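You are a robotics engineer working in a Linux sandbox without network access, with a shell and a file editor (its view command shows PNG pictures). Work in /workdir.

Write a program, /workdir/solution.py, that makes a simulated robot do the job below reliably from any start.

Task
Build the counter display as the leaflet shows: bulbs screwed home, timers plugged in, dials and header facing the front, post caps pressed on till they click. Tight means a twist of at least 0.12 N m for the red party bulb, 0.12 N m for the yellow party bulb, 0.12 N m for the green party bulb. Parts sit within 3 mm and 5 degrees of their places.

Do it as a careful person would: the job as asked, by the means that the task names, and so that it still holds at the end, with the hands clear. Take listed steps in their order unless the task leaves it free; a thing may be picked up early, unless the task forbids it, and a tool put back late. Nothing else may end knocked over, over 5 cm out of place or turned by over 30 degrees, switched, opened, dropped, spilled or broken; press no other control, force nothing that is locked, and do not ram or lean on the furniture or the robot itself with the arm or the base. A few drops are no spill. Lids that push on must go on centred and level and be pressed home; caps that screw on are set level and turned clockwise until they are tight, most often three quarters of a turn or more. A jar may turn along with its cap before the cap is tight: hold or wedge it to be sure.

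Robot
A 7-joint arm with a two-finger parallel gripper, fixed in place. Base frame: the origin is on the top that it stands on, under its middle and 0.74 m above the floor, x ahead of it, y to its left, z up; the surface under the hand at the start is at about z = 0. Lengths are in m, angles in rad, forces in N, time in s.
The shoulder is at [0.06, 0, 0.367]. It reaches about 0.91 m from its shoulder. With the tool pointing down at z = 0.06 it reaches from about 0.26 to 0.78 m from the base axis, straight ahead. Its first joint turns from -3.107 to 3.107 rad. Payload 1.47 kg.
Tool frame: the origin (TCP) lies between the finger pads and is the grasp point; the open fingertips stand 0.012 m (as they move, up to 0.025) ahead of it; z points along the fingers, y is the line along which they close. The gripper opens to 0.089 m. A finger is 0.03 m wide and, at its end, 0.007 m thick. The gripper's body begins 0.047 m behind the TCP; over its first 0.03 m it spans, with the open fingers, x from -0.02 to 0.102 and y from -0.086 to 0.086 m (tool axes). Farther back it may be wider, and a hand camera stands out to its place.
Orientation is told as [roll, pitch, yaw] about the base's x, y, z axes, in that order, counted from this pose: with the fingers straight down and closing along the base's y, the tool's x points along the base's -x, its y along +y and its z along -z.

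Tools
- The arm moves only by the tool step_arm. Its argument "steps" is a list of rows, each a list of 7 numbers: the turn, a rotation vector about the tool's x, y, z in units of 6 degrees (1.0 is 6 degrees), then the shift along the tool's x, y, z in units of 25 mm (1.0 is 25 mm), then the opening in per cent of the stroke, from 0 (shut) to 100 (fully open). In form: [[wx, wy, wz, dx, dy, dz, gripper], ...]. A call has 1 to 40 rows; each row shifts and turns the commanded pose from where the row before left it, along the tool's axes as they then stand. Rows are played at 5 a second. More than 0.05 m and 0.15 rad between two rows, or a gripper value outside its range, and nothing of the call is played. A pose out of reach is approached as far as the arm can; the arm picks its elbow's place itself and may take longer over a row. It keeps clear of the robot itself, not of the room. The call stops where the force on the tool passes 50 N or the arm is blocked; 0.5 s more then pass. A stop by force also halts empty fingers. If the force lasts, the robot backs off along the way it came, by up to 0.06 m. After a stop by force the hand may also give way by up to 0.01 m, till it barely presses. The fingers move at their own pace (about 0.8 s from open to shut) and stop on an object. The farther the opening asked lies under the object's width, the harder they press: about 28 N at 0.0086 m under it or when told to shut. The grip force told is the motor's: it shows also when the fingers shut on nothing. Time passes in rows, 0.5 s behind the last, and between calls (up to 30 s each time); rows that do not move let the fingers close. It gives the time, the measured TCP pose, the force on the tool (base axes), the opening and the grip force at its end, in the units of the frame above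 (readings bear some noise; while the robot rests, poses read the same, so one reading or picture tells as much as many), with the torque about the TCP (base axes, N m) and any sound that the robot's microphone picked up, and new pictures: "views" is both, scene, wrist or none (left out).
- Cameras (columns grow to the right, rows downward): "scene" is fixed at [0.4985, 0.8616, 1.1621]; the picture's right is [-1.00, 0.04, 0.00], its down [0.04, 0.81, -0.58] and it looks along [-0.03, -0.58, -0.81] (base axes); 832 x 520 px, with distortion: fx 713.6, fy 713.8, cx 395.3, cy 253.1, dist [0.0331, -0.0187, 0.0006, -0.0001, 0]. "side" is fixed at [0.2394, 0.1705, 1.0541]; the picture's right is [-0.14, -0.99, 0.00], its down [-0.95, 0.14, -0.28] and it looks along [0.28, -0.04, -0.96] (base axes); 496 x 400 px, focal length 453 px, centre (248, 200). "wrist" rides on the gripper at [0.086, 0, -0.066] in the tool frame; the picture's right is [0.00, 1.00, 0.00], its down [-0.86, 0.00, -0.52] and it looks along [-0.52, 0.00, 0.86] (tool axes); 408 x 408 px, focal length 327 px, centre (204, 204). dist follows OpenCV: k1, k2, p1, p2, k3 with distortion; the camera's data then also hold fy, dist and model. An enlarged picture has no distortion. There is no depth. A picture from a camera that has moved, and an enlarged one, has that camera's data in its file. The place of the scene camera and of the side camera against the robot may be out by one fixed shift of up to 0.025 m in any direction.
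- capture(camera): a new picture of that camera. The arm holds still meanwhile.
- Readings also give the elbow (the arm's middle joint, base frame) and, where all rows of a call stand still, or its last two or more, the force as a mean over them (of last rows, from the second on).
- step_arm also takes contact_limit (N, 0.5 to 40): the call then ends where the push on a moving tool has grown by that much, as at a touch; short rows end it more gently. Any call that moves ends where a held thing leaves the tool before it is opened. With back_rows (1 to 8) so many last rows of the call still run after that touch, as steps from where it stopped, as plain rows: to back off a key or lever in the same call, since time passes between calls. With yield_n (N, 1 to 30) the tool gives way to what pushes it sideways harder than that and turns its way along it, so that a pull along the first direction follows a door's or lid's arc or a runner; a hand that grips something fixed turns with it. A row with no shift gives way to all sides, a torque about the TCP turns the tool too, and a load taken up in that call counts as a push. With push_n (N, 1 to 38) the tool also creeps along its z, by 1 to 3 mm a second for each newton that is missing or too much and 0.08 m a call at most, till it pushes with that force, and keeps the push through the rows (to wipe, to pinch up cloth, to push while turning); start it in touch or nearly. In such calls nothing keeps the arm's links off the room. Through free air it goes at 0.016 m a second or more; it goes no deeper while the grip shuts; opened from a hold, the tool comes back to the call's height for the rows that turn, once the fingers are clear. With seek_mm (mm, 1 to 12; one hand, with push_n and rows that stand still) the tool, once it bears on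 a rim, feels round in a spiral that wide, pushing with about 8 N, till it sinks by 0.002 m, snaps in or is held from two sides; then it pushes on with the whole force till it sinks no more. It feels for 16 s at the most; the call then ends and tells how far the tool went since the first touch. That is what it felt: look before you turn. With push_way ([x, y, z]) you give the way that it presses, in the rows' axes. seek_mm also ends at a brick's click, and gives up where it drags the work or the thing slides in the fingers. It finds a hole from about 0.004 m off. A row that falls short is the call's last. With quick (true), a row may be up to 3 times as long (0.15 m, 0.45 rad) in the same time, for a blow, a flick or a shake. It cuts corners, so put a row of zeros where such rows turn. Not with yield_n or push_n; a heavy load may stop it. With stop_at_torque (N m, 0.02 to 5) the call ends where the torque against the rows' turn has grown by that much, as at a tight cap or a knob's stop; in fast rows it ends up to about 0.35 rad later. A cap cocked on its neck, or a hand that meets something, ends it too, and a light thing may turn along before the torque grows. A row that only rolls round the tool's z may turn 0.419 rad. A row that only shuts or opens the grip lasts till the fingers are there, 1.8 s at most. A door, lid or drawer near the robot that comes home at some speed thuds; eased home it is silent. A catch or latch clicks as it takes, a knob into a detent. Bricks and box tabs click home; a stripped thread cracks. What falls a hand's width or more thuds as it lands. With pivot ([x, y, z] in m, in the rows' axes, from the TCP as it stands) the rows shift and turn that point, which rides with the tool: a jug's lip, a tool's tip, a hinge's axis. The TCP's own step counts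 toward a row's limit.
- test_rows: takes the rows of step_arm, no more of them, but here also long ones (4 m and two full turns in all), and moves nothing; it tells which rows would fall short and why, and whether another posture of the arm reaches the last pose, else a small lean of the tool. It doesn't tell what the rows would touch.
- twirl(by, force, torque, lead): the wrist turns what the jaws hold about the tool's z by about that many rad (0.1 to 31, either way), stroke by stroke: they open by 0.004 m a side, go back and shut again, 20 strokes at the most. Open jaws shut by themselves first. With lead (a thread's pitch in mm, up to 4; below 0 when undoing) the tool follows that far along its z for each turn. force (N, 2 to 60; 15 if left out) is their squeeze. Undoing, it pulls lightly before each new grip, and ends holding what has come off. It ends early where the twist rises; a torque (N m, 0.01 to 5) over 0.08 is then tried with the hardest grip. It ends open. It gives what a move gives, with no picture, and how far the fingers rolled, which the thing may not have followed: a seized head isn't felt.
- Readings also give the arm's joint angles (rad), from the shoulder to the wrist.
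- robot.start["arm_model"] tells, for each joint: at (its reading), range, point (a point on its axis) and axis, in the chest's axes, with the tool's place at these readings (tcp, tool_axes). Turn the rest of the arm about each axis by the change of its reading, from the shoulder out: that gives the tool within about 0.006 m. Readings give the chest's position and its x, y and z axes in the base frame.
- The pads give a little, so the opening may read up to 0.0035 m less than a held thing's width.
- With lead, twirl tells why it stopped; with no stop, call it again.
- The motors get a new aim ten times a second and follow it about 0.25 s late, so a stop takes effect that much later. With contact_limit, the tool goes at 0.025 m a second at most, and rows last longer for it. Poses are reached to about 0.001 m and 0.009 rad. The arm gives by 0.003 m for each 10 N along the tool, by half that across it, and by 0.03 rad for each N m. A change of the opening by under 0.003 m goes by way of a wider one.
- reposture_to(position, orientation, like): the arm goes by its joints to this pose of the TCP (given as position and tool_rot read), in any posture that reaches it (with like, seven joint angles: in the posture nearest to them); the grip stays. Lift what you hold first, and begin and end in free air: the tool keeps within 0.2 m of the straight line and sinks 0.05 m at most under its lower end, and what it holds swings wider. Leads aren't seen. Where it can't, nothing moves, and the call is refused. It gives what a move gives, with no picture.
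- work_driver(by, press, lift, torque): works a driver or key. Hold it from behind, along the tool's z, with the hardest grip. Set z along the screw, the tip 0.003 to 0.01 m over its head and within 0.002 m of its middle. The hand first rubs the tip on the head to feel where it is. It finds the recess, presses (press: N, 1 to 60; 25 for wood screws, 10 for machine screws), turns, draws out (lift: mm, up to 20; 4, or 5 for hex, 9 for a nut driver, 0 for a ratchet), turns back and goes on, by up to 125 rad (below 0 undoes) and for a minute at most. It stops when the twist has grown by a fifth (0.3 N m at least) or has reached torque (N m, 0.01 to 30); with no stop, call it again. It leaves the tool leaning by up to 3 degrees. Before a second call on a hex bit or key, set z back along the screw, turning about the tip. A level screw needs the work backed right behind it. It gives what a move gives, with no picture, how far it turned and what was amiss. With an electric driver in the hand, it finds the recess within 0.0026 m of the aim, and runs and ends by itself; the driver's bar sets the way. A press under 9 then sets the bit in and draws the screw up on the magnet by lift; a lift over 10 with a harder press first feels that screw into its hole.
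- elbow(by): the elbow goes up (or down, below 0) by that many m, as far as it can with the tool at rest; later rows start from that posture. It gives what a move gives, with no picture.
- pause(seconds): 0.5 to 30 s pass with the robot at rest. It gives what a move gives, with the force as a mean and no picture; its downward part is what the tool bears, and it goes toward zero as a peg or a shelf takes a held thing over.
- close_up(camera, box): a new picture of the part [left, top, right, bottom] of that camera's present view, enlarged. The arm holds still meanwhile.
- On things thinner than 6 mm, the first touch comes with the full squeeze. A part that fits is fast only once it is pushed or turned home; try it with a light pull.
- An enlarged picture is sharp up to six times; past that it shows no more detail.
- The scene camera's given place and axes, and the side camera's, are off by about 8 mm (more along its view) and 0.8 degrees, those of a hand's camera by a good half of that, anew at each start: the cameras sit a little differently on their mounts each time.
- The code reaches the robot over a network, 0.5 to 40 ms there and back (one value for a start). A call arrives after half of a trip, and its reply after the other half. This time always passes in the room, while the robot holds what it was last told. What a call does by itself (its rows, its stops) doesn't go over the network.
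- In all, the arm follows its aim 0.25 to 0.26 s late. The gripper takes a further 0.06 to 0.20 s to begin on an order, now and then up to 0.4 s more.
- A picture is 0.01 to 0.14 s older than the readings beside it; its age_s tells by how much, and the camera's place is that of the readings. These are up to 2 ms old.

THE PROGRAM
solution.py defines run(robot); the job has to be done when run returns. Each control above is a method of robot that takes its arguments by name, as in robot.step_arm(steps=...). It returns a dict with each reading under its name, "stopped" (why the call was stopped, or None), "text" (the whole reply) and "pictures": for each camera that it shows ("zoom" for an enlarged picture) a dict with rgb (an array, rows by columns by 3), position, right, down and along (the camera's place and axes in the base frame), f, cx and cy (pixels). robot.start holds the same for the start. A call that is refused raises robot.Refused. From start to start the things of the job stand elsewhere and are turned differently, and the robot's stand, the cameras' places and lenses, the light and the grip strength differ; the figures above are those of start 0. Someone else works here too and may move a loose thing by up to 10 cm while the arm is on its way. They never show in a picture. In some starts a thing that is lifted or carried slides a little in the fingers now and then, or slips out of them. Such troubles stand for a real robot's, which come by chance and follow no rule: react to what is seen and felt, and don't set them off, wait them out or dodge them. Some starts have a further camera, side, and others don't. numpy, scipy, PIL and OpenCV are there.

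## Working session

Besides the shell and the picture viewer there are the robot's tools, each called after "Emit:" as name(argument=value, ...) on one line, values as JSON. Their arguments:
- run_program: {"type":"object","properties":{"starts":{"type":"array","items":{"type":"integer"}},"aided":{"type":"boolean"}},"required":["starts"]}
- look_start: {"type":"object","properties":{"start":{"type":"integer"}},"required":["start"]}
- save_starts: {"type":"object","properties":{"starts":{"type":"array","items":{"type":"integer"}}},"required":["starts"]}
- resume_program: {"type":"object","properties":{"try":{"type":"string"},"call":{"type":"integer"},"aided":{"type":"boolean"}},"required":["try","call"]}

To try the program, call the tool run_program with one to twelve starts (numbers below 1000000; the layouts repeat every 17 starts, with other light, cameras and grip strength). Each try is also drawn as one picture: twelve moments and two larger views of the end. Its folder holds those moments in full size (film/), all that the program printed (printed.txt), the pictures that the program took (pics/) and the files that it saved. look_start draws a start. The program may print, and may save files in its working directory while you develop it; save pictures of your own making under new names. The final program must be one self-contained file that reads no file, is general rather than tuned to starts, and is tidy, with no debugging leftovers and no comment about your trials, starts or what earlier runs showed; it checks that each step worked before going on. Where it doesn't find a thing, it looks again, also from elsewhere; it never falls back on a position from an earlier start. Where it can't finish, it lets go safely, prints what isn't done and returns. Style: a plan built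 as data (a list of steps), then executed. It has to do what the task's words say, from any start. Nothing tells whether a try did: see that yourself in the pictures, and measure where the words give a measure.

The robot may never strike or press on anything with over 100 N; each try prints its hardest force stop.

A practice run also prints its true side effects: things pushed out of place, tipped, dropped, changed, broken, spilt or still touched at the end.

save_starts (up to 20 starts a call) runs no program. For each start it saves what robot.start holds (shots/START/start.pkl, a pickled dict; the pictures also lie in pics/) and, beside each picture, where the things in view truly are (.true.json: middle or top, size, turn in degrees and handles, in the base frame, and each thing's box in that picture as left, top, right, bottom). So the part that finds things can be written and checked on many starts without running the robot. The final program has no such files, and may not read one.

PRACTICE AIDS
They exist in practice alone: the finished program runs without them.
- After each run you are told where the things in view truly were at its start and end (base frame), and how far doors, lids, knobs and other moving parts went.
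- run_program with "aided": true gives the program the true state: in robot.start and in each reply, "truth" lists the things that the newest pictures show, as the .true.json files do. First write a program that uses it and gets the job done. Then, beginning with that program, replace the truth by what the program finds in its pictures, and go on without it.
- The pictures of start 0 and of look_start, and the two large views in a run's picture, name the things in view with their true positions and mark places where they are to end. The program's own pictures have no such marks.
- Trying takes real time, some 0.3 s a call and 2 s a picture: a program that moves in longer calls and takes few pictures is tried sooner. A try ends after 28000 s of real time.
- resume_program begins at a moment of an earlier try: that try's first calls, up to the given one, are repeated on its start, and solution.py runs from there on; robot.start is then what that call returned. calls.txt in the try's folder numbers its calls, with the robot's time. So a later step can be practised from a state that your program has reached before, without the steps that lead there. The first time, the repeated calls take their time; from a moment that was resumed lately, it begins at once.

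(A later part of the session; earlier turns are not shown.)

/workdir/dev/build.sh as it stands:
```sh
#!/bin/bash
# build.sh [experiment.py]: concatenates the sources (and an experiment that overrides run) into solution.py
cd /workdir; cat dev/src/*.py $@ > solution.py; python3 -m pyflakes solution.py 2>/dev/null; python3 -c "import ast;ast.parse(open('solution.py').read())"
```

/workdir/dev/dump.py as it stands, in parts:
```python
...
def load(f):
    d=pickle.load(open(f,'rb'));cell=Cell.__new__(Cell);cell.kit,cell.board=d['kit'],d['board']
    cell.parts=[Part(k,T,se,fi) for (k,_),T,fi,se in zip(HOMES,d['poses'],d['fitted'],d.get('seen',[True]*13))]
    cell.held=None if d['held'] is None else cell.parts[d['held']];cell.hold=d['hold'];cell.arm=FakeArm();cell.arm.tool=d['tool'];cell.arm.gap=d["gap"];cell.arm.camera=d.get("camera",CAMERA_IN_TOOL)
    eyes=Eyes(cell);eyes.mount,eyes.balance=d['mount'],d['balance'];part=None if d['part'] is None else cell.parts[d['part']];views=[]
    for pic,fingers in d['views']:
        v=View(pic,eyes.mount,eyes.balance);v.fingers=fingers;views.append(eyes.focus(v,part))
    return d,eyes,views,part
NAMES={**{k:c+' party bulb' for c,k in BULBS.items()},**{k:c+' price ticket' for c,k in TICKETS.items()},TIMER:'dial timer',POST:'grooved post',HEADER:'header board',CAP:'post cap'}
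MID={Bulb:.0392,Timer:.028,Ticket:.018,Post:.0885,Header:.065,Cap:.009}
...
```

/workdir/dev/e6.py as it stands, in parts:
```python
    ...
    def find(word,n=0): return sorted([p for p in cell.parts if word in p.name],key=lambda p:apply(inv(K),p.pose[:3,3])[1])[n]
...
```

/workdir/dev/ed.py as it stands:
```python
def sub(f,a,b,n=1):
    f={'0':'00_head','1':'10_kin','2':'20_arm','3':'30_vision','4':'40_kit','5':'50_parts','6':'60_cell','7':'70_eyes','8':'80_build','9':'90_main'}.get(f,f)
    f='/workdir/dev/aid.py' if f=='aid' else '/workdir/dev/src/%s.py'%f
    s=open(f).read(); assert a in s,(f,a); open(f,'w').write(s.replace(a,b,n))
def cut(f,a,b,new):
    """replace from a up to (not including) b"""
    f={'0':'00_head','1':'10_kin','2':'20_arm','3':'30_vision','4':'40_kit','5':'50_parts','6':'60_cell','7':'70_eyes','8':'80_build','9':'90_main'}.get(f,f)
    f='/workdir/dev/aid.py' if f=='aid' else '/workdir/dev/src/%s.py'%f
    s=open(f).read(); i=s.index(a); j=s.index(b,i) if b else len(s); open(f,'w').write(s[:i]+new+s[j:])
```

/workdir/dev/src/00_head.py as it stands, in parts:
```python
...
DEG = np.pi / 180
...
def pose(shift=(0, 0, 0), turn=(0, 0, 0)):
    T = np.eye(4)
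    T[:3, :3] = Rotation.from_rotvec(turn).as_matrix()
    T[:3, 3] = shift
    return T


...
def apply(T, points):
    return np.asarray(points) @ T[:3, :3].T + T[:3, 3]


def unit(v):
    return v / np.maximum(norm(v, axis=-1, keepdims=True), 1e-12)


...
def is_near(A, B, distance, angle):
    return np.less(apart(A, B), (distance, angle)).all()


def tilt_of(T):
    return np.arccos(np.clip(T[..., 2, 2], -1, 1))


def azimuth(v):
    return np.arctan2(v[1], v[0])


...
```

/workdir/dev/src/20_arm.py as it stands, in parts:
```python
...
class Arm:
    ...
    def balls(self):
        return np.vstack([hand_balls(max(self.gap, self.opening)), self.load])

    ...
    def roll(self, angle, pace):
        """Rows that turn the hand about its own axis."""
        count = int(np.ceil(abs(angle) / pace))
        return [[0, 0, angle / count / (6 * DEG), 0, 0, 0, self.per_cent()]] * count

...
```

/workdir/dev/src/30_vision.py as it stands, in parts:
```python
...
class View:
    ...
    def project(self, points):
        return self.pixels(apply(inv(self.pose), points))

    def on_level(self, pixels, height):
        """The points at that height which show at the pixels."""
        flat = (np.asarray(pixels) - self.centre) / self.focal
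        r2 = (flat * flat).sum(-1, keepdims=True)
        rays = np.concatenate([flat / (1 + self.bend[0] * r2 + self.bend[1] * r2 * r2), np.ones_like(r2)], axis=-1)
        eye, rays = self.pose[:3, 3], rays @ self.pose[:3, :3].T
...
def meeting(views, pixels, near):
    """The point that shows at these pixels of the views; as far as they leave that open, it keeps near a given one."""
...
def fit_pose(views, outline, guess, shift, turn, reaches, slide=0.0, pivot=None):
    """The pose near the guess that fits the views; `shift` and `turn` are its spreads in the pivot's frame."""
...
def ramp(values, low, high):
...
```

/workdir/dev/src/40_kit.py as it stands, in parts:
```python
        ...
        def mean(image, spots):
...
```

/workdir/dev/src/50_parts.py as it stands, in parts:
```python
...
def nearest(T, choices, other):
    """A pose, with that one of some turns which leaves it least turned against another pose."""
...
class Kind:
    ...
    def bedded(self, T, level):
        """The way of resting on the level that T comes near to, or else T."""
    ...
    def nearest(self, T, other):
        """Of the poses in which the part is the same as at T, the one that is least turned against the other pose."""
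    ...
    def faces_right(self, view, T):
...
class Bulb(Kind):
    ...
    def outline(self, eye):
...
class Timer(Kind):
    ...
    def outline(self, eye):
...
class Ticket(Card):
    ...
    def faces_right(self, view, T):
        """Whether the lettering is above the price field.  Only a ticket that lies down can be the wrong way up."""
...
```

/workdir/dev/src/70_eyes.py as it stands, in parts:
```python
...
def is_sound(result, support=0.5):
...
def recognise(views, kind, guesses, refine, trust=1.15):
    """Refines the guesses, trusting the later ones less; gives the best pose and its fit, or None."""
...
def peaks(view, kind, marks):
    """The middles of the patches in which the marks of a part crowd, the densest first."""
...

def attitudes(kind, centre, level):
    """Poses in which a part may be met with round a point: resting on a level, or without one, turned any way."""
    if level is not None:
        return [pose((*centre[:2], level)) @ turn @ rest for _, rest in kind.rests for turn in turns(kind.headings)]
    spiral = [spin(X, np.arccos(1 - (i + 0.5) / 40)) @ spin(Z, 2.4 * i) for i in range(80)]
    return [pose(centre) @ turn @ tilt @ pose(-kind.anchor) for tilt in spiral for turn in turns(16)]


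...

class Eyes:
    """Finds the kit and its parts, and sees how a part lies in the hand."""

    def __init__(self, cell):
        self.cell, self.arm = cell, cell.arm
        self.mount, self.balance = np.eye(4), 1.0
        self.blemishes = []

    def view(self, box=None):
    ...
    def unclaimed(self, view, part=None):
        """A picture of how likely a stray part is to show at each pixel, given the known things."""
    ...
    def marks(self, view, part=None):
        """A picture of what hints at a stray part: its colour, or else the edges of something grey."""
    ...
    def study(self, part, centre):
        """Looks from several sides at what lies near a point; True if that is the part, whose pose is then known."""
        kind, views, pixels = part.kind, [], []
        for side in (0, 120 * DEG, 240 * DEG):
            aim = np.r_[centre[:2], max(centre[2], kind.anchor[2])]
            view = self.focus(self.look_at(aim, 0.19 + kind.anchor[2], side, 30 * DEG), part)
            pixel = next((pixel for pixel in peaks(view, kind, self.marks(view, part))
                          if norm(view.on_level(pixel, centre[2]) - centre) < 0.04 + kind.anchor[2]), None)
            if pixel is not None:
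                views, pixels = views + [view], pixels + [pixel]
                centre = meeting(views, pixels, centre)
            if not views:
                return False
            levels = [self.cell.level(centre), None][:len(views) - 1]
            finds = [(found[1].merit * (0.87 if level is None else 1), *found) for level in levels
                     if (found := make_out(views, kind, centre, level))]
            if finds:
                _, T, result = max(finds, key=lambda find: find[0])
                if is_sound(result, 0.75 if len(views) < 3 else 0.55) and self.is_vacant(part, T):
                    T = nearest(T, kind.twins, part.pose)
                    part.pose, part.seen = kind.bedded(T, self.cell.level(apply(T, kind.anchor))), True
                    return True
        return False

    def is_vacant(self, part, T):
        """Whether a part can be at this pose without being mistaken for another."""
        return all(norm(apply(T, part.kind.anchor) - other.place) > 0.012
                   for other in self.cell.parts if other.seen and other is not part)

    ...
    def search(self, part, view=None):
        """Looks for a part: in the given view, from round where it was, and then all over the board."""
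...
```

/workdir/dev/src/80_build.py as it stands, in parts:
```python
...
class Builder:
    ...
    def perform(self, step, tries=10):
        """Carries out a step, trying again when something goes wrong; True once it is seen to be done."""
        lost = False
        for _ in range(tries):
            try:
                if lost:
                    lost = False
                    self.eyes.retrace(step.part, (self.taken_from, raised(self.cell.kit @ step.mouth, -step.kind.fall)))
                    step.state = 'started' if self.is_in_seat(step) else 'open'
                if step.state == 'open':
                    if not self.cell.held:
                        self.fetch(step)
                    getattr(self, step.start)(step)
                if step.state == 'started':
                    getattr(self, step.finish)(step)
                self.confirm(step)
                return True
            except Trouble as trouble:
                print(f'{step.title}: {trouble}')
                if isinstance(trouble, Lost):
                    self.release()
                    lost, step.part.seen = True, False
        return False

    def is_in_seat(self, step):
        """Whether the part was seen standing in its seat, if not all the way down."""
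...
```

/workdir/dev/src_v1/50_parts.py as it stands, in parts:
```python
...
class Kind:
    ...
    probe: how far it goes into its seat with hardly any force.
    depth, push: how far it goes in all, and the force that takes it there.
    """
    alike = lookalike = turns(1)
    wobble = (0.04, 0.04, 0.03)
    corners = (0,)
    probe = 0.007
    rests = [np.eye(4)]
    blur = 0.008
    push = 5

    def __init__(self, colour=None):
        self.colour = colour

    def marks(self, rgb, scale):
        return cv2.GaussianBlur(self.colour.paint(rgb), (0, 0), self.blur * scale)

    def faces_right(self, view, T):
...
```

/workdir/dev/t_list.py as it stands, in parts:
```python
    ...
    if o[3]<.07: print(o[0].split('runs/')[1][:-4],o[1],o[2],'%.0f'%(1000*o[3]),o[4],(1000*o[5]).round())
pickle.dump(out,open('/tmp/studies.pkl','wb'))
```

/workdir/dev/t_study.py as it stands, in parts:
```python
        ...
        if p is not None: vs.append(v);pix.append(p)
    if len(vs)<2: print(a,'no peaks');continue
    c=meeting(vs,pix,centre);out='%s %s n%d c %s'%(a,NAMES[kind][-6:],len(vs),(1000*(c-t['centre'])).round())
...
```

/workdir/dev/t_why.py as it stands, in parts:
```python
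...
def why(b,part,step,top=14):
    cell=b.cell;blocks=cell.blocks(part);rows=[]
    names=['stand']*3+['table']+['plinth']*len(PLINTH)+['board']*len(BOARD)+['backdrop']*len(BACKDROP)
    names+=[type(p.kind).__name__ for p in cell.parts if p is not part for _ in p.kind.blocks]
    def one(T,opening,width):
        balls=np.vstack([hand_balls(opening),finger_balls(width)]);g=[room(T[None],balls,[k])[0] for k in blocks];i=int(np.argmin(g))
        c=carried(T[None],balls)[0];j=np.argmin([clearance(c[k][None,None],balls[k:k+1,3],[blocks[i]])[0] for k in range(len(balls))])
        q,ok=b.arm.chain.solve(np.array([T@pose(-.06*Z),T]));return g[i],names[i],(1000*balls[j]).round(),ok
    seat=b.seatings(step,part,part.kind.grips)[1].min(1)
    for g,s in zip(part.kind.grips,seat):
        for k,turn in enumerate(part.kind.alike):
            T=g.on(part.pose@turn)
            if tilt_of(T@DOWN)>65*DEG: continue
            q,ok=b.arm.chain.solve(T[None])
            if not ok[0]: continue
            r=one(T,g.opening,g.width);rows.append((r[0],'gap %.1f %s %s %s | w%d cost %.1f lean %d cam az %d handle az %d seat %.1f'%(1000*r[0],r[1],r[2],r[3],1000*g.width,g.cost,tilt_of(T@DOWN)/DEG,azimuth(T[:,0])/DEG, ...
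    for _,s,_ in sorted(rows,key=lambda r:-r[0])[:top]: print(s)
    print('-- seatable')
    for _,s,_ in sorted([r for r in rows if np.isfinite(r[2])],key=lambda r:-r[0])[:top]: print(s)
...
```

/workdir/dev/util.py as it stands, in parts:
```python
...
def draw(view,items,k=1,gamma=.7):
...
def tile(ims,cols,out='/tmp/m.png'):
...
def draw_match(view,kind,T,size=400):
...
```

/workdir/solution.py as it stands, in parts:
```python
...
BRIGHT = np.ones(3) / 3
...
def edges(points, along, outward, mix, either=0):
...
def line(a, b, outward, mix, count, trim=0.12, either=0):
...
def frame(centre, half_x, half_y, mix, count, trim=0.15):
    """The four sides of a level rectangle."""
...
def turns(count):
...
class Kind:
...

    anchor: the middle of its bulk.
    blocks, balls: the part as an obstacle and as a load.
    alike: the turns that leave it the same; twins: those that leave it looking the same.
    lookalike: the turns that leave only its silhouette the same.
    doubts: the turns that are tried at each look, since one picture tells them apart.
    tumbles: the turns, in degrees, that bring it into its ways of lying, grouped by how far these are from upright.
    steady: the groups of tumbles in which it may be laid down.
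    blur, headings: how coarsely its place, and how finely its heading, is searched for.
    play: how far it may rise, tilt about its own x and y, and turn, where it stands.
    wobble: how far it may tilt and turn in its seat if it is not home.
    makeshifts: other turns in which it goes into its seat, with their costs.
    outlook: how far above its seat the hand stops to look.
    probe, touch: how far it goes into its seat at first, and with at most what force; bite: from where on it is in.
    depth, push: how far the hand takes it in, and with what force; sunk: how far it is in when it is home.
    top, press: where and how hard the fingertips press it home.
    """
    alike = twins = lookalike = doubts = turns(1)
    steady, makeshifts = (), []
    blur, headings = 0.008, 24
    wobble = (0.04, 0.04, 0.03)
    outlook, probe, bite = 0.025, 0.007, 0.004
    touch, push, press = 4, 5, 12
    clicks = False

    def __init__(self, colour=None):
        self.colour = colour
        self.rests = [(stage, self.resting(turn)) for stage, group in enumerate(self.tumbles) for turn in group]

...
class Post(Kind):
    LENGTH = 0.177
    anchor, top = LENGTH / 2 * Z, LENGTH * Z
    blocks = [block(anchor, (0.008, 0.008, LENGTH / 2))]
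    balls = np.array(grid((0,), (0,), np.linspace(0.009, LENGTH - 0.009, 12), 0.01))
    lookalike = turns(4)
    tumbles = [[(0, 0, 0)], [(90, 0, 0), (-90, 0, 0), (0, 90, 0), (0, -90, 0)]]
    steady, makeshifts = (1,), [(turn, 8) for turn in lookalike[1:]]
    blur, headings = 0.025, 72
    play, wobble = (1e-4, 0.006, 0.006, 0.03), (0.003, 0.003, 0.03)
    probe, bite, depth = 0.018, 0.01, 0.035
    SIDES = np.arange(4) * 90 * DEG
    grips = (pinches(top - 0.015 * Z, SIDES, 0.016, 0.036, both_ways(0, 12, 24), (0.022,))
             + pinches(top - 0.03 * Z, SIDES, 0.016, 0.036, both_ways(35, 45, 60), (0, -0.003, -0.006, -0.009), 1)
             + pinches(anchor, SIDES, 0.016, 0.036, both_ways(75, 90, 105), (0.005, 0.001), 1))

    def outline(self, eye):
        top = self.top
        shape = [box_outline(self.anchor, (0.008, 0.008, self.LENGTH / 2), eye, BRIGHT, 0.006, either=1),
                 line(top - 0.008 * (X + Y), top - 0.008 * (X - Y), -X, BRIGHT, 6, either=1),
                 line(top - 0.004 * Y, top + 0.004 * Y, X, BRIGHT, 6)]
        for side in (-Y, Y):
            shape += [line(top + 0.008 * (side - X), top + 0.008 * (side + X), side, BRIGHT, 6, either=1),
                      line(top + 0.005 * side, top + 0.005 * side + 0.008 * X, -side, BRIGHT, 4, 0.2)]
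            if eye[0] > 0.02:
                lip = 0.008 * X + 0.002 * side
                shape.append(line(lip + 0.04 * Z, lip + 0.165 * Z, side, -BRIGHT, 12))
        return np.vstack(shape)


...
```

```bash
cd /workdir/dev && cat ed.py && cat > e1.py <<'E'
from ed import *
cut('7','def attitudes(kind','class Eyes:','''class Sieve:
    """Finds the poses of a part that some views suggest, by rating a great many at once."""
    WAYS, SIGHTS, CHANCE = 16, unit(np.random.default_rng(0).normal(size=(300, 3))), np.random.default_rng(1)

    def __init__(self, kind, views, weights):
        self.kind, self.views = kind, views
        shapes = [kind.outline(kind.anchor + 0.25 * sight) for sight in self.SIGHTS]
        self.sizes = np.array([len(shape) for shape in shapes]) ** 0.3
        shapes = np.array([shape[np.linspace(0, len(shape) - 1, 40).astype(int)] for shape in shapes], np.float32)
        self.points = shapes[..., :3] - kind.anchor.astype(np.float32)
        planes = np.cross(self.points - 0.25 * self.SIGHTS[:, None], shapes[..., 3:6])
        self.tangents = shapes[..., 3:6] * np.sign((planes * shapes[..., 6:9]).sum(-1, keepdims=True), dtype=np.float32)
        mixes, sorts = np.unique(shapes[..., 9:].reshape(-1, 4), axis=0, return_inverse=True)
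        self.layers = self.WAYS * sorts.reshape(shapes.shape[:2])
        self.traces = [np.dstack([self.trace(view, mix[:3], mix[3]) for mix in mixes]) * weight[..., None]
                       for view, weight in zip(views, weights)]

    def trace(self, view, mix, either):
        """For each pixel and each outward direction: how clearly an edge of that sort shows."""
        rgb = cv2.GaussianBlur(view.rgb, (0, 0), 1.0)
        down, right = np.gradient(rgb @ mix) / (12 + rgb.mean(-1))
        angles = np.linspace(0, 2 * np.pi, self.WAYS, endpoint=False, dtype=np.float32)
        fall = -right[..., None] * np.cos(angles) - down[..., None] * np.sin(angles)
        aslant = np.abs(np.roll(fall, self.WAYS // 4, axis=2))
        return np.sqrt(ramp((np.abs(fall) if either else fall) - 1.5 * aslant, 0.004, 0.06))

    def rate(self, maps, rotations, places):
        """How well the part shows in each of these rotations, with its anchor at these places."""
        scores = 0
        for view, layers in zip(self.views, maps):
            sights = (np.einsum('ni,nij->nj', view.pose[:3, 3] - places, rotations) @ self.SIGHTS.T).argmax(1)
            turned = (rotations.transpose(0, 2, 1) @ view.pose[:3, :3]).astype(np.float32)
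            points = self.points[sights] @ turned + apply(inv(view.pose), places)[:, None].astype(np.float32)
            (x, y, z), (u, v, w) = np.moveaxis(points, 2, 0), np.moveaxis(self.tangents[sights] @ turned, 2, 0)
            ways = np.rint(np.arctan2(z * u - x * w, y * w - z * v) * (self.WAYS / 2 / np.pi)).astype(int) % self.WAYS
            column, row = (np.clip(across / z * float(focal) + float(middle) + 0.5, 0, size - 1).astype(int)
                           for across, focal, middle, size in zip((x, y), view.focal, view.centre, view.size))
            scores = scores + layers[row, column, self.layers[sights] + ways].mean(1) * self.sizes[sights]
        return scores

    def sift(self, rotations, places, shift, turn):
        """The best few poses that the given ones lead to, moving and turning only along the flagged axes."""
        lever = np.ptp(self.kind.balls[:, :3], axis=0).max() / 2 + 0.01
        for tolerance, share, rounds in ((0.004, 100, 60), (0.002, 6, 120), (0.001, 4, 160)):
            maps = []
            for view, trace in zip(self.views, self.traces):
                size = int(2 * tolerance * view.focal[0] / norm(places.mean(0) - view.pose[:3, 3])) | 1
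                spread = cv2.blur(cv2.dilate(trace, np.ones((size, size))), (size, size))
                maps.append(spread - cv2.blur(spread, (6 * size, 6 * size)))
            scores = np.concatenate([self.rate(maps, rotations[i:i + 2000], places[i:i + 2000])
                                     for i in range(0, len(places), 2000)])
            best = np.argsort(-scores)[:len(scores) // share]
            rotations, places, scores = rotations[best], places[best], scores[best]
            for _ in range(rounds):
                steps = self.CHANCE.normal(size=(len(best), 6)) * tolerance * self.CHANCE.uniform(0.2, 2, (len(best), 1))
                trial = Rotation.from_rotvec(steps[:, 3:] * turn / lever).as_matrix() @ rotations, places + steps[:, :3] * shift
                rating = self.rate(maps, *trial)
                better = rating > scores
                rotations[better], places[better], scores[better] = trial[0][better], trial[1][better], rating[better]
        found = []
        for i in np.argsort(-scores):
            T = pose(places[i], Rotation.from_matrix(rotations[i]).as_rotvec()) @ pose(-self.kind.anchor)
            if not any(is_near(self.kind.nearest(T, other), other, 0.005, 12 * DEG) for other in found):
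                found.append(T)
        return found[:5]

    def guesses(self, centre, level, leaning):
        """Likely poses round a point: resting on a level, or else turned any way and up to 0.04 m above it."""
        kind, count = self.kind, 120000 if leaning else 40000
        if leaning:
            rotations = Rotation.random(count, self.CHANCE).as_matrix()
        else:
            rests = np.array([rest[:3, :3] for _, rest in kind.rests])[self.CHANCE.integers(len(kind.rests), size=count)]
            rotations = Rotation.from_rotvec(self.CHANCE.uniform(0, 2 * np.pi, (count, 1)) * Z).as_matrix() @ rests
        heights = np.max([np.abs(rotations[:, 2]) @ half + rounding - rotations[:, 2] @ (B[:3, 3] - kind.anchor)
                          for B, half, rounding in kind.blocks], axis=0)
        places = np.c_[centre[:2] + 1.3 * kind.blur * self.CHANCE.normal(size=(count, 2)),
                       level + heights + leaning * self.CHANCE.uniform(0, 0.04, count)]
        return self.sift(rotations, places, (1, 1, leaning), (leaning, leaning, 1))


def make_out(views, kind, guesses, turn):
    """The pose near one of the guesses that the views bear out best, and the fit; or None."""
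    def refine(guess):
        return fit_pose(views, kind.outline, guess, 0.01, turn, (0.003, 0.002, 0.0012, 0.0007, 0.0005),
                        pivot=pose(apply(guess, kind.anchor)))

    best, _ = max(map(refine, guesses), key=lambda pair: pair[1].merit)
    return recognise(views, kind, best @ np.array(kind.lookalike), refine, 1.0)


''')
cut('7','            levels = [self.cell.level(centre)','        return False\n\n    def is_vacant','''            if len(views) > 1 and self.identify(part, views, centre):
                return True
''')
sub('7','    def is_vacant(self','''    def identify(self, part, views, centre):
        """Whether some views show the part near a point; it is only taken to lean if that fits clearly better."""
        kind, level, finds = part.kind, self.cell.level(centre), []
        sieve = Sieve(kind, views, [np.float32(0.4 + 0.6 * (self.unclaimed(view, part) > 0.15)) for view in views])
        for leaning, trust in ((False, 1), (True, 0.87))[:len(views) - 1]:
            found = make_out(views, kind, sieve.guesses(centre, level, leaning), 0.2 if leaning else (0.02, 0.02, 0.2))
            if found and self.is_vacant(part, found[0]):
                finds.append((trust * found[1].merit, *found))
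        if finds:
            _, T, result = max(finds, key=lambda find: find[0])
            if is_sound(result, 0.75 if len(views) < 3 else 0.6):
                T = nearest(T, kind.twins, part.pose)
                part.pose, part.seen = kind.bedded(T, self.cell.level(apply(T, kind.anchor))), True
        return part.seen

    def is_vacant(self''')
E
PYTHONPATH=. python e1.py && cd .. && bash dev/build.sh && cd dev && cat > t_sieve.py <<'E'
"""t_sieve.py FILTER...: both variants on study dumps"""
from dump import *
import os,re
from multiprocessing import Pool
S=pickle.load(open('/tmp/studies.pkl','rb'))
def one(o):
    f=o[0];d,eyes,views,part=load(f);kind=part.kind;v=views[0];centre=v.on_level(v.centre+(0,-.08*327),max(.035,kind.anchor[2]));centre[2]=.035
    part.seen=False;vs=[];pix=[];out='%s %s tilt %s'%(f.split('runs/')[1][:-4].replace('_start',':').replace('/d',':').split('_')[0],o[1],o[4] if o[3]<.07 else 'NONE')
    for v in views:
        p=next((p for p in peaks(v,kind,eyes.marks(v,part)) if norm(v.on_level(p,centre[2])-centre)<.04+kind.anchor[2]),None)
        if p is not None: vs.append(v);pix.append(p);centre=meeting(vs,pix,centre)
    if len(vs)<2: return out+' no peaks',None
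    t=min([t for t in d['truth'] if t['name']==NAMES[kind]],key=lambda t:norm(centre-t['centre']));out+=' n%d c%s'%(len(vs),(1000*(centre-t['centre'])).round())
    t0=time.process_time();sieve=Sieve(kind,vs,[np.float32(0.4+0.6*(eyes.unclaimed(v,part)>.15)) for v in vs]);res=[]
    for leaning in (False,True):
        found=make_out(vs,kind,sieve.guesses(centre,eyes.cell.level(centre),leaning),0.2 if leaning else (.02,.02,.2))
        if found:
            e=1000*norm(apply(found[0],MID[type(kind)]*Z)-t['centre']);res.append((found[1].support,found[1].merit,e,tilt_of(found[0])/DEG-t['tilt']))
            out+=' | sup %.2f n %d err %.0f tilt %d'%(found[1].support,found[1].count,e,round(tilt_of(found[0])/DEG))
        else: out+=' | none';res.append(None)
        out+=' %.0fs'%(time.process_time()-t0);t0=time.process_time()
    return out,res
sel=[o for o in S if any(re.search(a,'%s %s %s'%(o[0].split('runs/')[1],o[1],'T%d'%o[4] if o[3]<.07 else 'NONE')) for a in sys.argv[1:])]
with Pool(2) as p:
    for out,res in p.imap(one,sel): print(out,flush=True)
E
export OMP_NUM_THREADS=1 OPENBLAS_NUM_THREADS=1; time python t_sieve.py 'Post T' '031.*Timer T' '66/d0029' 'T122' 'd0216.*T132' 'T111' 'T17'
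```

```text
def sub(f,a,b,n=1):
    f={'0':'00_head','1':'10_kin','2':'20_arm','3':'30_vision','4':'40_kit','5':'50_parts','6':'60_cell','7':'70_eyes','8':'80_build','9':'90_main'}.get(f,f)
    f='/workdir/dev/aid.py' if f=='aid' else '/workdir/dev/src/%s.py'%f
    s=open(f).read(); assert a in s,(f,a); open(f,'w').write(s.replace(a,b,n))
def cut(f,a,b,new):
    """replace from a up to (not including) b"""
    f={'0':'00_head','1':'10_kin','2':'20_arm','3':'30_vision','4':'40_kit','5':'50_parts','6':'60_cell','7':'70_eyes','8':'80_build','9':'90_main'}.get(f,f)
    f='/workdir/dev/aid.py' if f=='aid' else '/workdir/dev/src/%s.py'%f
    s=open(f).read(); i=s.index(a); j=s.index(b,i) if b else len(s); open(f,'w').write(s[:i]+new+s[j:])
020:14:0578 Ticket tilt 111 n2 c[ 2.  0. -4.] | sup 0.92 n 149 err 1 tilt 112 3s | sup 0.92 n 149 err 1 tilt 112 4s
020:2:0313 Timer tilt 50 n2 c[  2.   6. -27.] | sup 0.84 n 180 err 1 tilt 51 4s | sup 0.84 n 180 err 1 tilt 51 5s
022:0:0313 Timer tilt 90 n2 c[  2.  -9. -34.] | none 4s | sup 0.66 n 116 err 1 tilt 90 4s
022:0:0319 Timer tilt 90 n2 c[  9.   2. -34.] | none 4s | sup 0.81 n 147 err 1 tilt 89 4s
022:14:0041 Post tilt 0 n2 c[ -9.  11. -42.] | sup 0.92 n 183 err 1 tilt 0 4s | sup 0.69 n 137 err 0 tilt 180 4s
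022:14:0114 Post tilt 0 n2 c[-2.  2. -7.] | sup 0.90 n 179 err 2 tilt 1 4s | sup 0.90 n 179 err 2 tilt 1 5s
022:2:0216 Timer tilt 132 n2 c[21. 22.  3.] | sup 0.86 n 125 err 1 tilt 132 4s | sup 0.86 n 124 err 1 tilt 132 6s
022:2:0311 Timer tilt 132 n2 c[ 2. -4. -2.] | sup 0.82 n 116 err 1 tilt 132 4s | sup 0.82 n 116 err 1 tilt 132 5s
022:2:0318 Timer tilt 132 n2 c[17. 16. 13.] | sup 0.82 n 115 err 1 tilt 132 4s | sup 0.82 n 115 err 1 tilt 132 4s
022:6:0037 Post tilt 0 n2 c[ -7.  -9. -41.] | sup 0.86 n 173 err 1 tilt 0 4s | sup 0.86 n 173 err 1 tilt 0 5s
022:6:0080 Post tilt 0 n2 c[-17.  -7.   1.] | sup 0.85 n 171 err 1 tilt 0 4s | sup 0.71 n 143 err 1 tilt 180 5s
022:7:0060 Ticket tilt 17 n2 c[-0. -1.  1.] | sup 0.88 n 123 err 1 tilt 16 4s | sup 0.89 n 124 err 1 tilt 16 5s
023:19:0228 Timer tilt 122 n2 c[-15.   3. -13.] | sup 0.78 n 108 err 1 tilt 121 5s | sup 0.78 n 108 err 1 tilt 121 5s
031:55:0015 Timer tilt 23 n2 c[ 2. 23. -5.] | sup 0.95 n 190 err 1 tilt 23 5s | sup 0.95 n 190 err 1 tilt 23 5s
031:61:0019 Timer tilt 0 n2 c[-8. 21. 13.] | sup 0.94 n 187 err 1 tilt 0 5s | sup 0.94 n 187 err 1 tilt 0 5s
031:61:0337 Post tilt 0 n2 c[  7.  -8. -11.] | sup 0.82 n 144 err 1 tilt 0 4s | sup 0.67 n 118 err 3 tilt 180 5s
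031:62:0019 Timer tilt 24 n2 c[ 11.  16. -10.] | sup 0.93 n 181 err 1 tilt 24 4s | sup 0.93 n 181 err 1 tilt 24 5s
031:63:0015 Timer tilt 24 n2 c[16. 14. -6.] | sup 0.96 n 192 err 1 tilt 24 5s | sup 0.96 n 192 err 1 tilt 24 5s
031:63:0019 Timer tilt 0 n2 c[19. 11. 17.] | sup 0.94 n 190 err 1 tilt 0 4s | sup 0.94 n 190 err 1 tilt 0 5s
031:64:0023 Timer tilt 24 n2 c[ 2. 21. -1.] | sup 0.92 n 179 err 1 tilt 24 4s | sup 0.92 n 179 err 1 tilt 24 6s
031:64:0027 Timer tilt 23 n2 c[ 2.  4. 20.] | sup 0.92 n 184 err 0 tilt 23 4s | sup 0.92 n 184 err 0 tilt 23 6s
031:64:0366 Post tilt 64 n3 c[-31.  -4. -30.] | sup 0.53 n 154 err 39 tilt 89 7s | sup 0.81 n 272 err 0 tilt 64 8s
031:66:0015 Timer tilt 6 n2 c[-3. -7.  8.] | sup 0.92 n 185 err 1 tilt 6 4s | sup 0.92 n 185 err 1 tilt 6 5s
031:66:0019 Timer tilt 24 n2 c[ 3.  5. 21.] | sup 0.94 n 182 err 1 tilt 24 5s | sup 0.94 n 182 err 1 tilt 24 6s
031:66:0029 Cap tilt 0 n2 c[-1.  1.  0.] | sup 0.84 n 77 err 1 tilt 2 3s | sup 0.87 n 80 err 1 tilt 3 4s
031:66:0219 Timer tilt 147 n3 c[ -8.   3. -58.] | none 6s | sup 0.91 n 182 err 1 tilt 147 8s
031:66:0225 Timer tilt 24 n3 c[-23.   1. -41.] | sup 0.83 n 158 err 1 tilt 147 7s | sup 0.83 n 158 err 1 tilt 147 8s
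031:66:0235 Timer tilt 147 n3 c[ -1.   1. -57.] | none 7s | sup 0.94 n 188 err 1 tilt 147 7s
031:66:0243 Timer tilt 147 n3 c[ -0.   4. -63.] | none 7s | sup 0.90 n 179 err 1 tilt 147 7s
031:66:0251 Timer tilt 24 n3 c[ 6. 45. -5.] | sup 0.98 n 201 err 1 tilt 24 7s | sup 0.98 n 201 err 1 tilt 24 9s
031:66:0262 Timer tilt 147 n3 c[-19.   4. -18.] | none 6s | sup 0.88 n 179 err 1 tilt 147 7s
031:66:0306 Timer tilt 24 n2 c[3. 3. 4.] | sup 0.97 n 190 err 1 tilt 24 4s | sup 0.97 n 190 err 1 tilt 24 5s
real	3m8.070s
user	5m44.662s
sys	0m9.997s
```

```bash
cd /workdir/dev && cat > t_tmp.py <<'E'
from dump import *
d,eyes,views,part=load('/workdir/runs/031_start64/d0366_study9.pkl');T=pickle.load(open('/tmp/best_31:64:366.pkl','rb'))
ims=[]
for z in (0,.177):
    for v in views:
        c=v.project(apply(T,z*Z));k=5;im=draw(v,[],k);x,y=np.clip((c-36)*k,0,408*k-72*k).astype(int);ims.append(im[y:y+72*k,x:x+72*k])
tile(ims,3)
E
python t_tmp.py; cd ..; LIM=100000 python dev/brief.py 31:64 | grep -n -i -B3 -A8 'grooved post.*tilt 6' | head -60 | cut -c1-200
```

```text
13- ~stopped 320 stopped in row 2: it sank and bears again, or is held from two sides
14-== stand up the right post call 350 t=704
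15- ~stopped 361 stopped in row 18: the held thing left the tool
16: ~moved 361 t=725 grooved post [-324. 130. 186.] -> [-145. 208. 54.] yaw -91.0 176.0 tilt 64 tcp [-59. 131. 332.]
17-stand up the right post: the part has left the fingers
18- spot 364 grooved post False err [ 60. 54.6 -27.6] yaw -110 tilt 8.9/0 sup 0.11 n 10
19- study 364 - 370 grooved post False at [-141. 182. 35.] views 3 err [ 60. 54.6 -27.6] yaw -110 tilt 8.9/0 sup 0.17 n 42 cpu 60
20-   (14 failed looks)
21- study 384 - 390 grooved post True at [-579. -12. 35.] views 3 err [-434.8 -102.5 -35.2] yaw -96 tilt 134.0/0 sup 0.56 n 174 cpu 56
22- find 384 grooved post True err [-434.8 -102.5 -35.2] yaw -96 tilt 134.0/0 cpu 56.7
23- spot 392 grooved post True err [-439.1 -105.7 -35.2] yaw -96 tilt 134.0/0 sup 0.61 n 68
24-stand up the right post: there is no way to take hold of it
```

View /tmp/m.png

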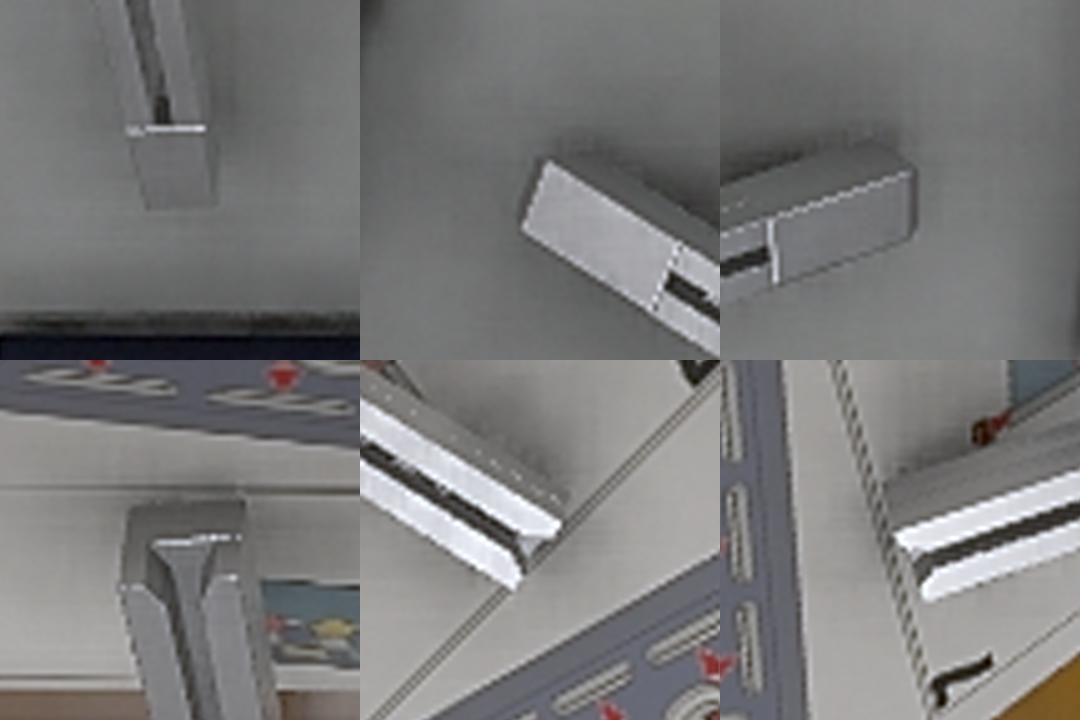

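```bash
cd /workdir/dev && cat > t_tmp.py <<'E'
from dump import *
ims=[]
for f in ('022_start14/d0041_study8','022_start14/d0114_study9','022_start6/d0037_study8','022_start6/d0080_study9','031_start61/d0337_study8'):
    d,eyes,views,part=load('/workdir/runs/%s.pkl'%f);T=part.pose
    for v in views:
        c=v.project(apply(T,.035*Z));k=4;im=draw(v,[],k);x,y=np.clip((c-30)*k,0,408*k-60*k).astype(int);im=im[y:y+60*k,x:x+60*k].copy()
        cv2.putText(im,'%d'%(azimuth(apply(inv(T),v.pose[:3,3]))/DEG),(5,20),0,.7,(255,0,0),2);ims.append(im)
tile(ims,5)
E
python t_tmp.py
```

```text
(no output)
```

View /tmp/m.png

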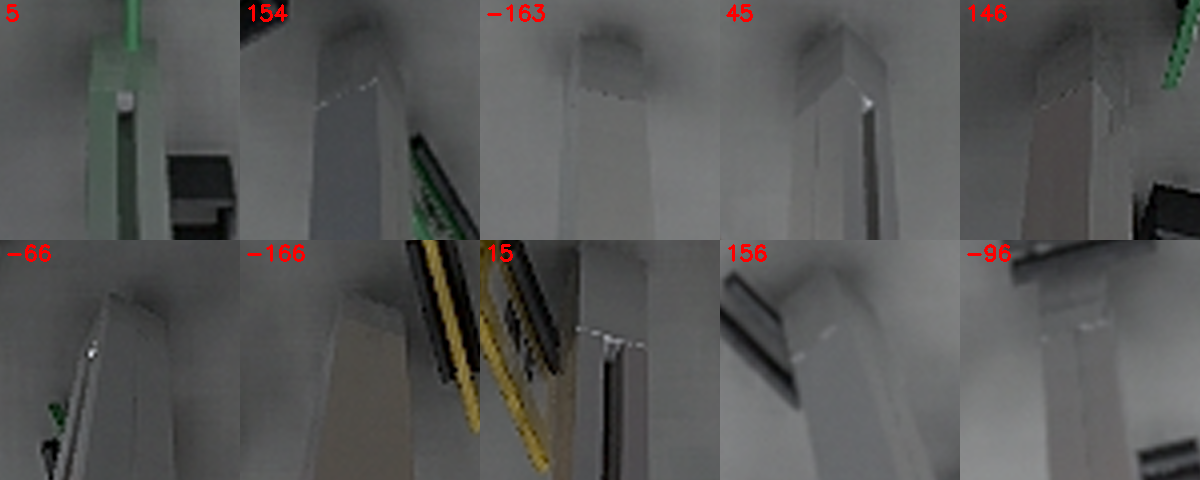

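```bash
cd /workdir/dev && cat > e2.py <<'E'
from ed import *
sub('5','''    lookalike = turns(4)
    tumbles = [[(0, 0, 0)], [(90, 0, 0), (-90, 0, 0), (0, 90, 0), (0, -90, 0)]]
    steady, makeshifts = (1,), [(turn, 8) for turn in lookalike[1:]]
    blur, headings = 0.025, 72
''','''    lookalike = [*turns(4), *pose(top, np.pi * Y) @ turns(4)]
    tumbles = [[(0, 0, 0)], [(90, 0, 0), (-90, 0, 0), (0, 90, 0), (0, -90, 0)]]
    steady, makeshifts = (1,), [(turn, 8) for turn in lookalike[1:4]]
    blur = 0.025
''')
sub('5','''                shape.append(line(lip + 0.04 * Z, lip + 0.165 * Z, side, -BRIGHT, 12))
''','''                shape.append(line(lip + 0.038 * Z, lip + 0.173 * Z, side, -BRIGHT, 14, 0.01))
        seam = frame(0.035 * Z, 0.008, 0.008, BRIGHT, 4, 0.2)
        seam = seam[seam[:, 6:9] @ unit(eye - 0.035 * Z) > 0.3]
        shape.append(edges(seam[:, :3], seam[:, 3:6], -Z, BRIGHT, 1))
''')
sub('5','    blur, headings = 0.008, 24\n','    blur = 0.008\n')
sub('5','    blur, headings: how coarsely its place, and how finely its heading, is searched for.','    blur: how coarsely its place is searched for.')
cut('7','    def sift(self','class Eyes:','''    def scatter(self, centre, level, count):
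        """Random poses round a point: a quarter rest on the level, the others are turned any way and may be above it."""
        kind, chance = self.kind, self.CHANCE
        rests = np.array([rest[:3, :3] for _, rest in kind.rests])[chance.integers(len(kind.rests), size=count)]
        rests = Rotation.from_rotvec(chance.uniform(0, 2 * np.pi, (count, 1)) * Z).as_matrix() @ rests
        leaning = np.arange(count) % 4 > 0
        rotations = np.where(leaning[:, None, None], Rotation.random(count, chance).as_matrix(), rests)
        heights = np.max([np.abs(rotations[:, 2]) @ half + rounding - rotations[:, 2] @ (B[:3, 3] - kind.anchor)
                          for B, half, rounding in kind.blocks], axis=0)
        return rotations, np.c_[centre[:2] + 1.3 * kind.blur * chance.normal(size=(count, 2)),
                                level + heights + leaning * chance.uniform(0, 0.04, count)]

    def guesses(self, centre, level):
        """The likeliest poses round a point; ever fewer of them climb on ever sharper maps."""
        kind, chance = self.kind, self.CHANCE
        rotations, places = self.scatter(centre, level, 150000)
        lever = np.ptp(kind.balls[:, :3], axis=0).max() / 2 + 0.01
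        for tolerance, count, rounds in ((0.004, 1500, 60), (0.002, 250, 120), (0.001, 60, 160)):
            maps = [self.spread(trace, tolerance * view.focal[0] / norm(centre - view.pose[:3, 3]))
                    for view, trace in zip(self.views, self.traces)]
            scores = np.concatenate([self.rate(maps, rotations[i:i + 2000], places[i:i + 2000])
                                     for i in range(0, len(places), 2000)])
            best = np.argsort(-scores)[:count]
            rotations, places, scores = rotations[best], places[best], scores[best]
            for _ in range(rounds):
                turn, shift = chance.normal(size=(2, count, 3)) * tolerance * chance.uniform(0.2, 2, (count, 1))
                turned, shifted = Rotation.from_rotvec(turn / lever).as_matrix() @ rotations, places + shift
                rating = self.rate(maps, turned, shifted)
                better = rating > scores
                rotations[better], places[better], scores[better] = turned[better], shifted[better], rating[better]
        found = []
        for i in np.argsort(-scores):
            T = pose(places[i], Rotation.from_matrix(rotations[i]).as_rotvec()) @ pose(-kind.anchor)
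            if not any(is_near(kind.nearest(T, other), other, 0.005, 12 * DEG) for other in found):
                found.append(T)
        return found[:5]


def make_out(views, kind, guesses):
    """The pose near one of the guesses that the views bear out best, and the fit; or None."""
    def refine(guess):
        return fit_pose(views, kind.outline, guess, 0.01, 0.2, (0.003, 0.002, 0.0012, 0.0007, 0.0005),
                        pivot=guess @ pose(kind.anchor))

    best, _ = max(map(refine, guesses), key=lambda pair: pair[1].merit)
    return recognise(views, kind, best @ np.array(kind.lookalike), refine, 1.0)


''')
sub('7','    def rate(self, maps','''    @staticmethod
    def spread(trace, reach):
        """Lets each edge count within a reach, in pixels, but only as far as it stands out from its surroundings."""
        size = int(2 * reach) | 1
        near = cv2.blur(cv2.dilate(trace, np.ones((size, size))), (size, size))
        return near - cv2.blur(near, (6 * size, 6 * size))

    def rate(self, maps''')
cut('7','    def identify(self','    def is_vacant(self','''    def identify(self, part, views, centre):
        """Whether some views show the part near a point; its pose is then noted."""
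        kind = part.kind
        sieve = Sieve(kind, views, [np.float32(0.4 + 0.6 * (self.unclaimed(view, part) > 0.15)) for view in views])
        found = make_out(views, kind, sieve.guesses(centre, self.cell.level(centre)))
        if found and is_sound(found[1], 0.75 if len(views) < 3 else 0.6) and self.is_vacant(part, found[0]):
            T = nearest(found[0], kind.twins, part.pose)
            part.pose, part.seen = kind.bedded(T, self.cell.level(apply(T, kind.anchor))), True
        return part.seen

''')
E
PYTHONPATH=. python e2.py && cd .. && bash dev/build.sh && cd dev && python - <<'E'
s=open('t_sieve.py').read()
i=s.index('    for leaning in');j=s.index('sel=[')
s=s[:i]+'''    found=make_out(vs,kind,sieve.guesses(centre,eyes.cell.level(centre)))
    if not found: return out+' none',(o[1],o[3]<.07,len(vs),None)
    T,q=found;t=min([t for t in d['truth'] if t['name']==NAMES[kind]],key=lambda t:norm(apply(T,MID[type(kind)]*Z)-t['centre']))
    e=1000*norm(apply(T,MID[type(kind)]*Z)-t['centre']);dt=tilt_of(T)/DEG-t['tilt']
    good=e<4 and abs(dt)<8
    return out+' | sup %.2f n %d err %.0f tilt %d/%d at %s %.0fs %s'%(q.support,q.count,e,round(tilt_of(T)/DEG),t['tilt'],(1000*apply(inv(d['board']),apply(T,kind.anchor))).round(),time.process_time()-t0,'ok' if good else 'WRONG'),None
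'''+s[j:]
open('t_sieve.py','w').write(s)
E
export OMP_NUM_THREADS=1 OPENBLAS_NUM_THREADS=1; cp ../solution.py /tmp/solution_sieve.py; timeout 570 python t_sieve.py 'NONE' 'Post T' 'Cap T(9|1)' > /tmp/sieve1.txt; grep -c . /tmp/sieve1.txt; grep -c 'none$' /tmp/sieve1.txt;  grep -c 'no peaks' /tmp/sieve1.txt; grep -v 'NONE.*\(none\|peaks\)$' /tmp/sieve1.txt | awk '!/sup 0.[89].* ok/'
```

```text
100
32
41
020:14:0227 Timer tilt NONE n2 c[  3.  -9. -10.] | sup 0.70 n 72 err 1 tilt 89/90 at [283.  46.  36.] 8s ok
022:6:0211 Cap tilt 90 n2 c[-0.  0.  2.] none
022:6:0256 Cap tilt 90 n2 c[-0.  0.  2.] none
022:6:0338 Cap tilt 90 n2 c[-0.  0.  2.] none
022:6:0380 Cap tilt 90 n2 c[-0.  0.  2.] none
023:20:0609 Post tilt NONE n3 c[-86. 422. -41.] | sup 0.50 n 167 err 404 tilt 80/0 at [-509.  -17.   57.] 15s WRONG
023:20:0742 Post tilt NONE n2 c[ -24.  395. -303.] | sup 0.69 n 124 err 417 tilt 135/0 at [-531.   37.   63.] 10s WRONG
023:20:0752 Post tilt NONE n3 c[-94. 411. -34.] | sup 0.57 n 164 err 457 tilt 88/0 at [-569.   36.   44.] 13s WRONG
023:20:0788 Post tilt NONE n2 c[  -6.   69. -191.] | sup 0.75 n 112 err 127 tilt 91/0 at [34. 79. 33.] 10s WRONG
023:23:0590 Post tilt NONE n3 c[253. 361. -61.] | sup 0.51 n 156 err 491 tilt 85/0 at [-599.  -17.   45.] 14s WRONG
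031:64:0366 Post tilt 64 n3 c[-31.  -4. -30.] | sup 0.74 n 271 err 3 tilt 64/64 at [-145.  210.   55.] 14s ok
031:64:0396 Post tilt NONE n3 c[-80. 461. -89.] | sup 0.72 n 206 err 459 tilt 74/0 at [-561.   -1.   16.] 14s WRONG
031:64:0404 Post tilt NONE n3 c[-81. 463. -91.] | sup 0.59 n 218 err 528 tilt 86/0 at [-632.    6.   12.] 14s WRONG
031:64:0434 Post tilt NONE n3 c[-82. 429. -50.] | sup 0.52 n 190 err 493 tilt 69/0 at [-597.  -35.   50.] 14s WRONG
031:64:0442 Post tilt NONE n3 c[-80. 432. -57.] | sup 0.57 n 163 err 454 tilt 114/64 at [-567.   41.   38.] 13s WRONG
031:64:0706 Cap tilt 90 n3 c[-0.  1.  2.] none
031:64:0712 Cap tilt 90 n3 c[-0.  1.  2.] none
031:64:0778 Cap tilt 180 n3 c[ 0.  1. -1.] none
```

```bash
cd /workdir/dev && cat > t_tmp.py <<'E'
from dump import *
ims=[]
for f in sys.argv[1:]:
    r,s,n=f.split(':');f=glob.glob('/workdir/runs/%03d_start%s/d%04d_study*.pkl'%(int(r),s,int(n)))[0]
    d,eyes,views,part=load(f);kind=part.kind;v=views[0];centre=v.on_level(v.centre+(0,-.08*327),max(.035,kind.anchor[2]));centre[2]=.035
    t=min([t for t in d['truth'] if t['name']==NAMES[kind]],key=lambda t:norm(centre-t['centre']));centre=np.array(t['centre'])
    sieve=Sieve(kind,views,[np.float32(0.4+0.6*(eyes.unclaimed(v,part)>.15)) for v in views])
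    G=sieve.guesses(centre,eyes.cell.level(centre))
    refine=lambda g:fit_pose(views,kind.outline,g,.01,.2,(0.003,0.002,0.0012,0.0007,0.0005),pivot=g@pose(kind.anchor))
    R=[refine(g) for g in G];print(f[-35:],t['tilt'],[('%.2f'%q.support,round(tilt_of(T)/DEG),round(1000*norm(apply(T,MID[type(kind)]*Z)-centre))) for T,q in R])
    best=max(R,key=lambda p:p[1].merit)[0]
    for L in kind.lookalike:
        T,q=refine(best@L);print('   %.2f'%q.support,round(tilt_of(T)/DEG),[bool(kind.faces_right(v,T)) for v in views])
    ims+=[draw_match(v,kind,best,260) for v in views]
tile(ims,6)
E
python t_tmp.py 22:6:211 22:6:256 31:64:706 31:64:778 31:64:366
```

```text
r/runs/022_start6/d0211_study12.pkl 90 [('0.90', 90, 1), ('0.90', 90, 1)]
   0.90 90 [True, False]
   0.90 90 [False, True]
r/runs/022_start6/d0256_study12.pkl 90 [('0.90', 90, 1), ('0.90', 90, 1)]
   0.90 90 [False, True]
   0.90 90 [True, False]
/runs/031_start64/d0706_study12.pkl 90 [('0.90', 90, 1), ('0.90', 90, 1)]
   0.90 90 [False, True, True]
   0.90 90 [True, False, True]
/runs/031_start64/d0778_study12.pkl 180 [('0.74', 177, 1), ('0.79', 3, 2), ('0.74', 3, 1)]
   0.79 3 [False, True, False]
   0.79 177 [True, False, True]
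r/runs/031_start64/d0366_study9.pkl 64 [('0.81', 64, 0), ('0.65', 116, 0), ('0.54', 89, 39), ('0.81', 64, 0), ('0.52', 89, 39)]
   0.81 64 [True, True, True]
   0.60 64 [True, True, True]
   0.75 64 [True, True, True]
   0.64 64 [True, True, True]
   0.66 116 [True, True, True]
   0.55 116 [True, True, True]
   0.64 116 [True, True, True]
   0.59 116 [True, True, True]
```

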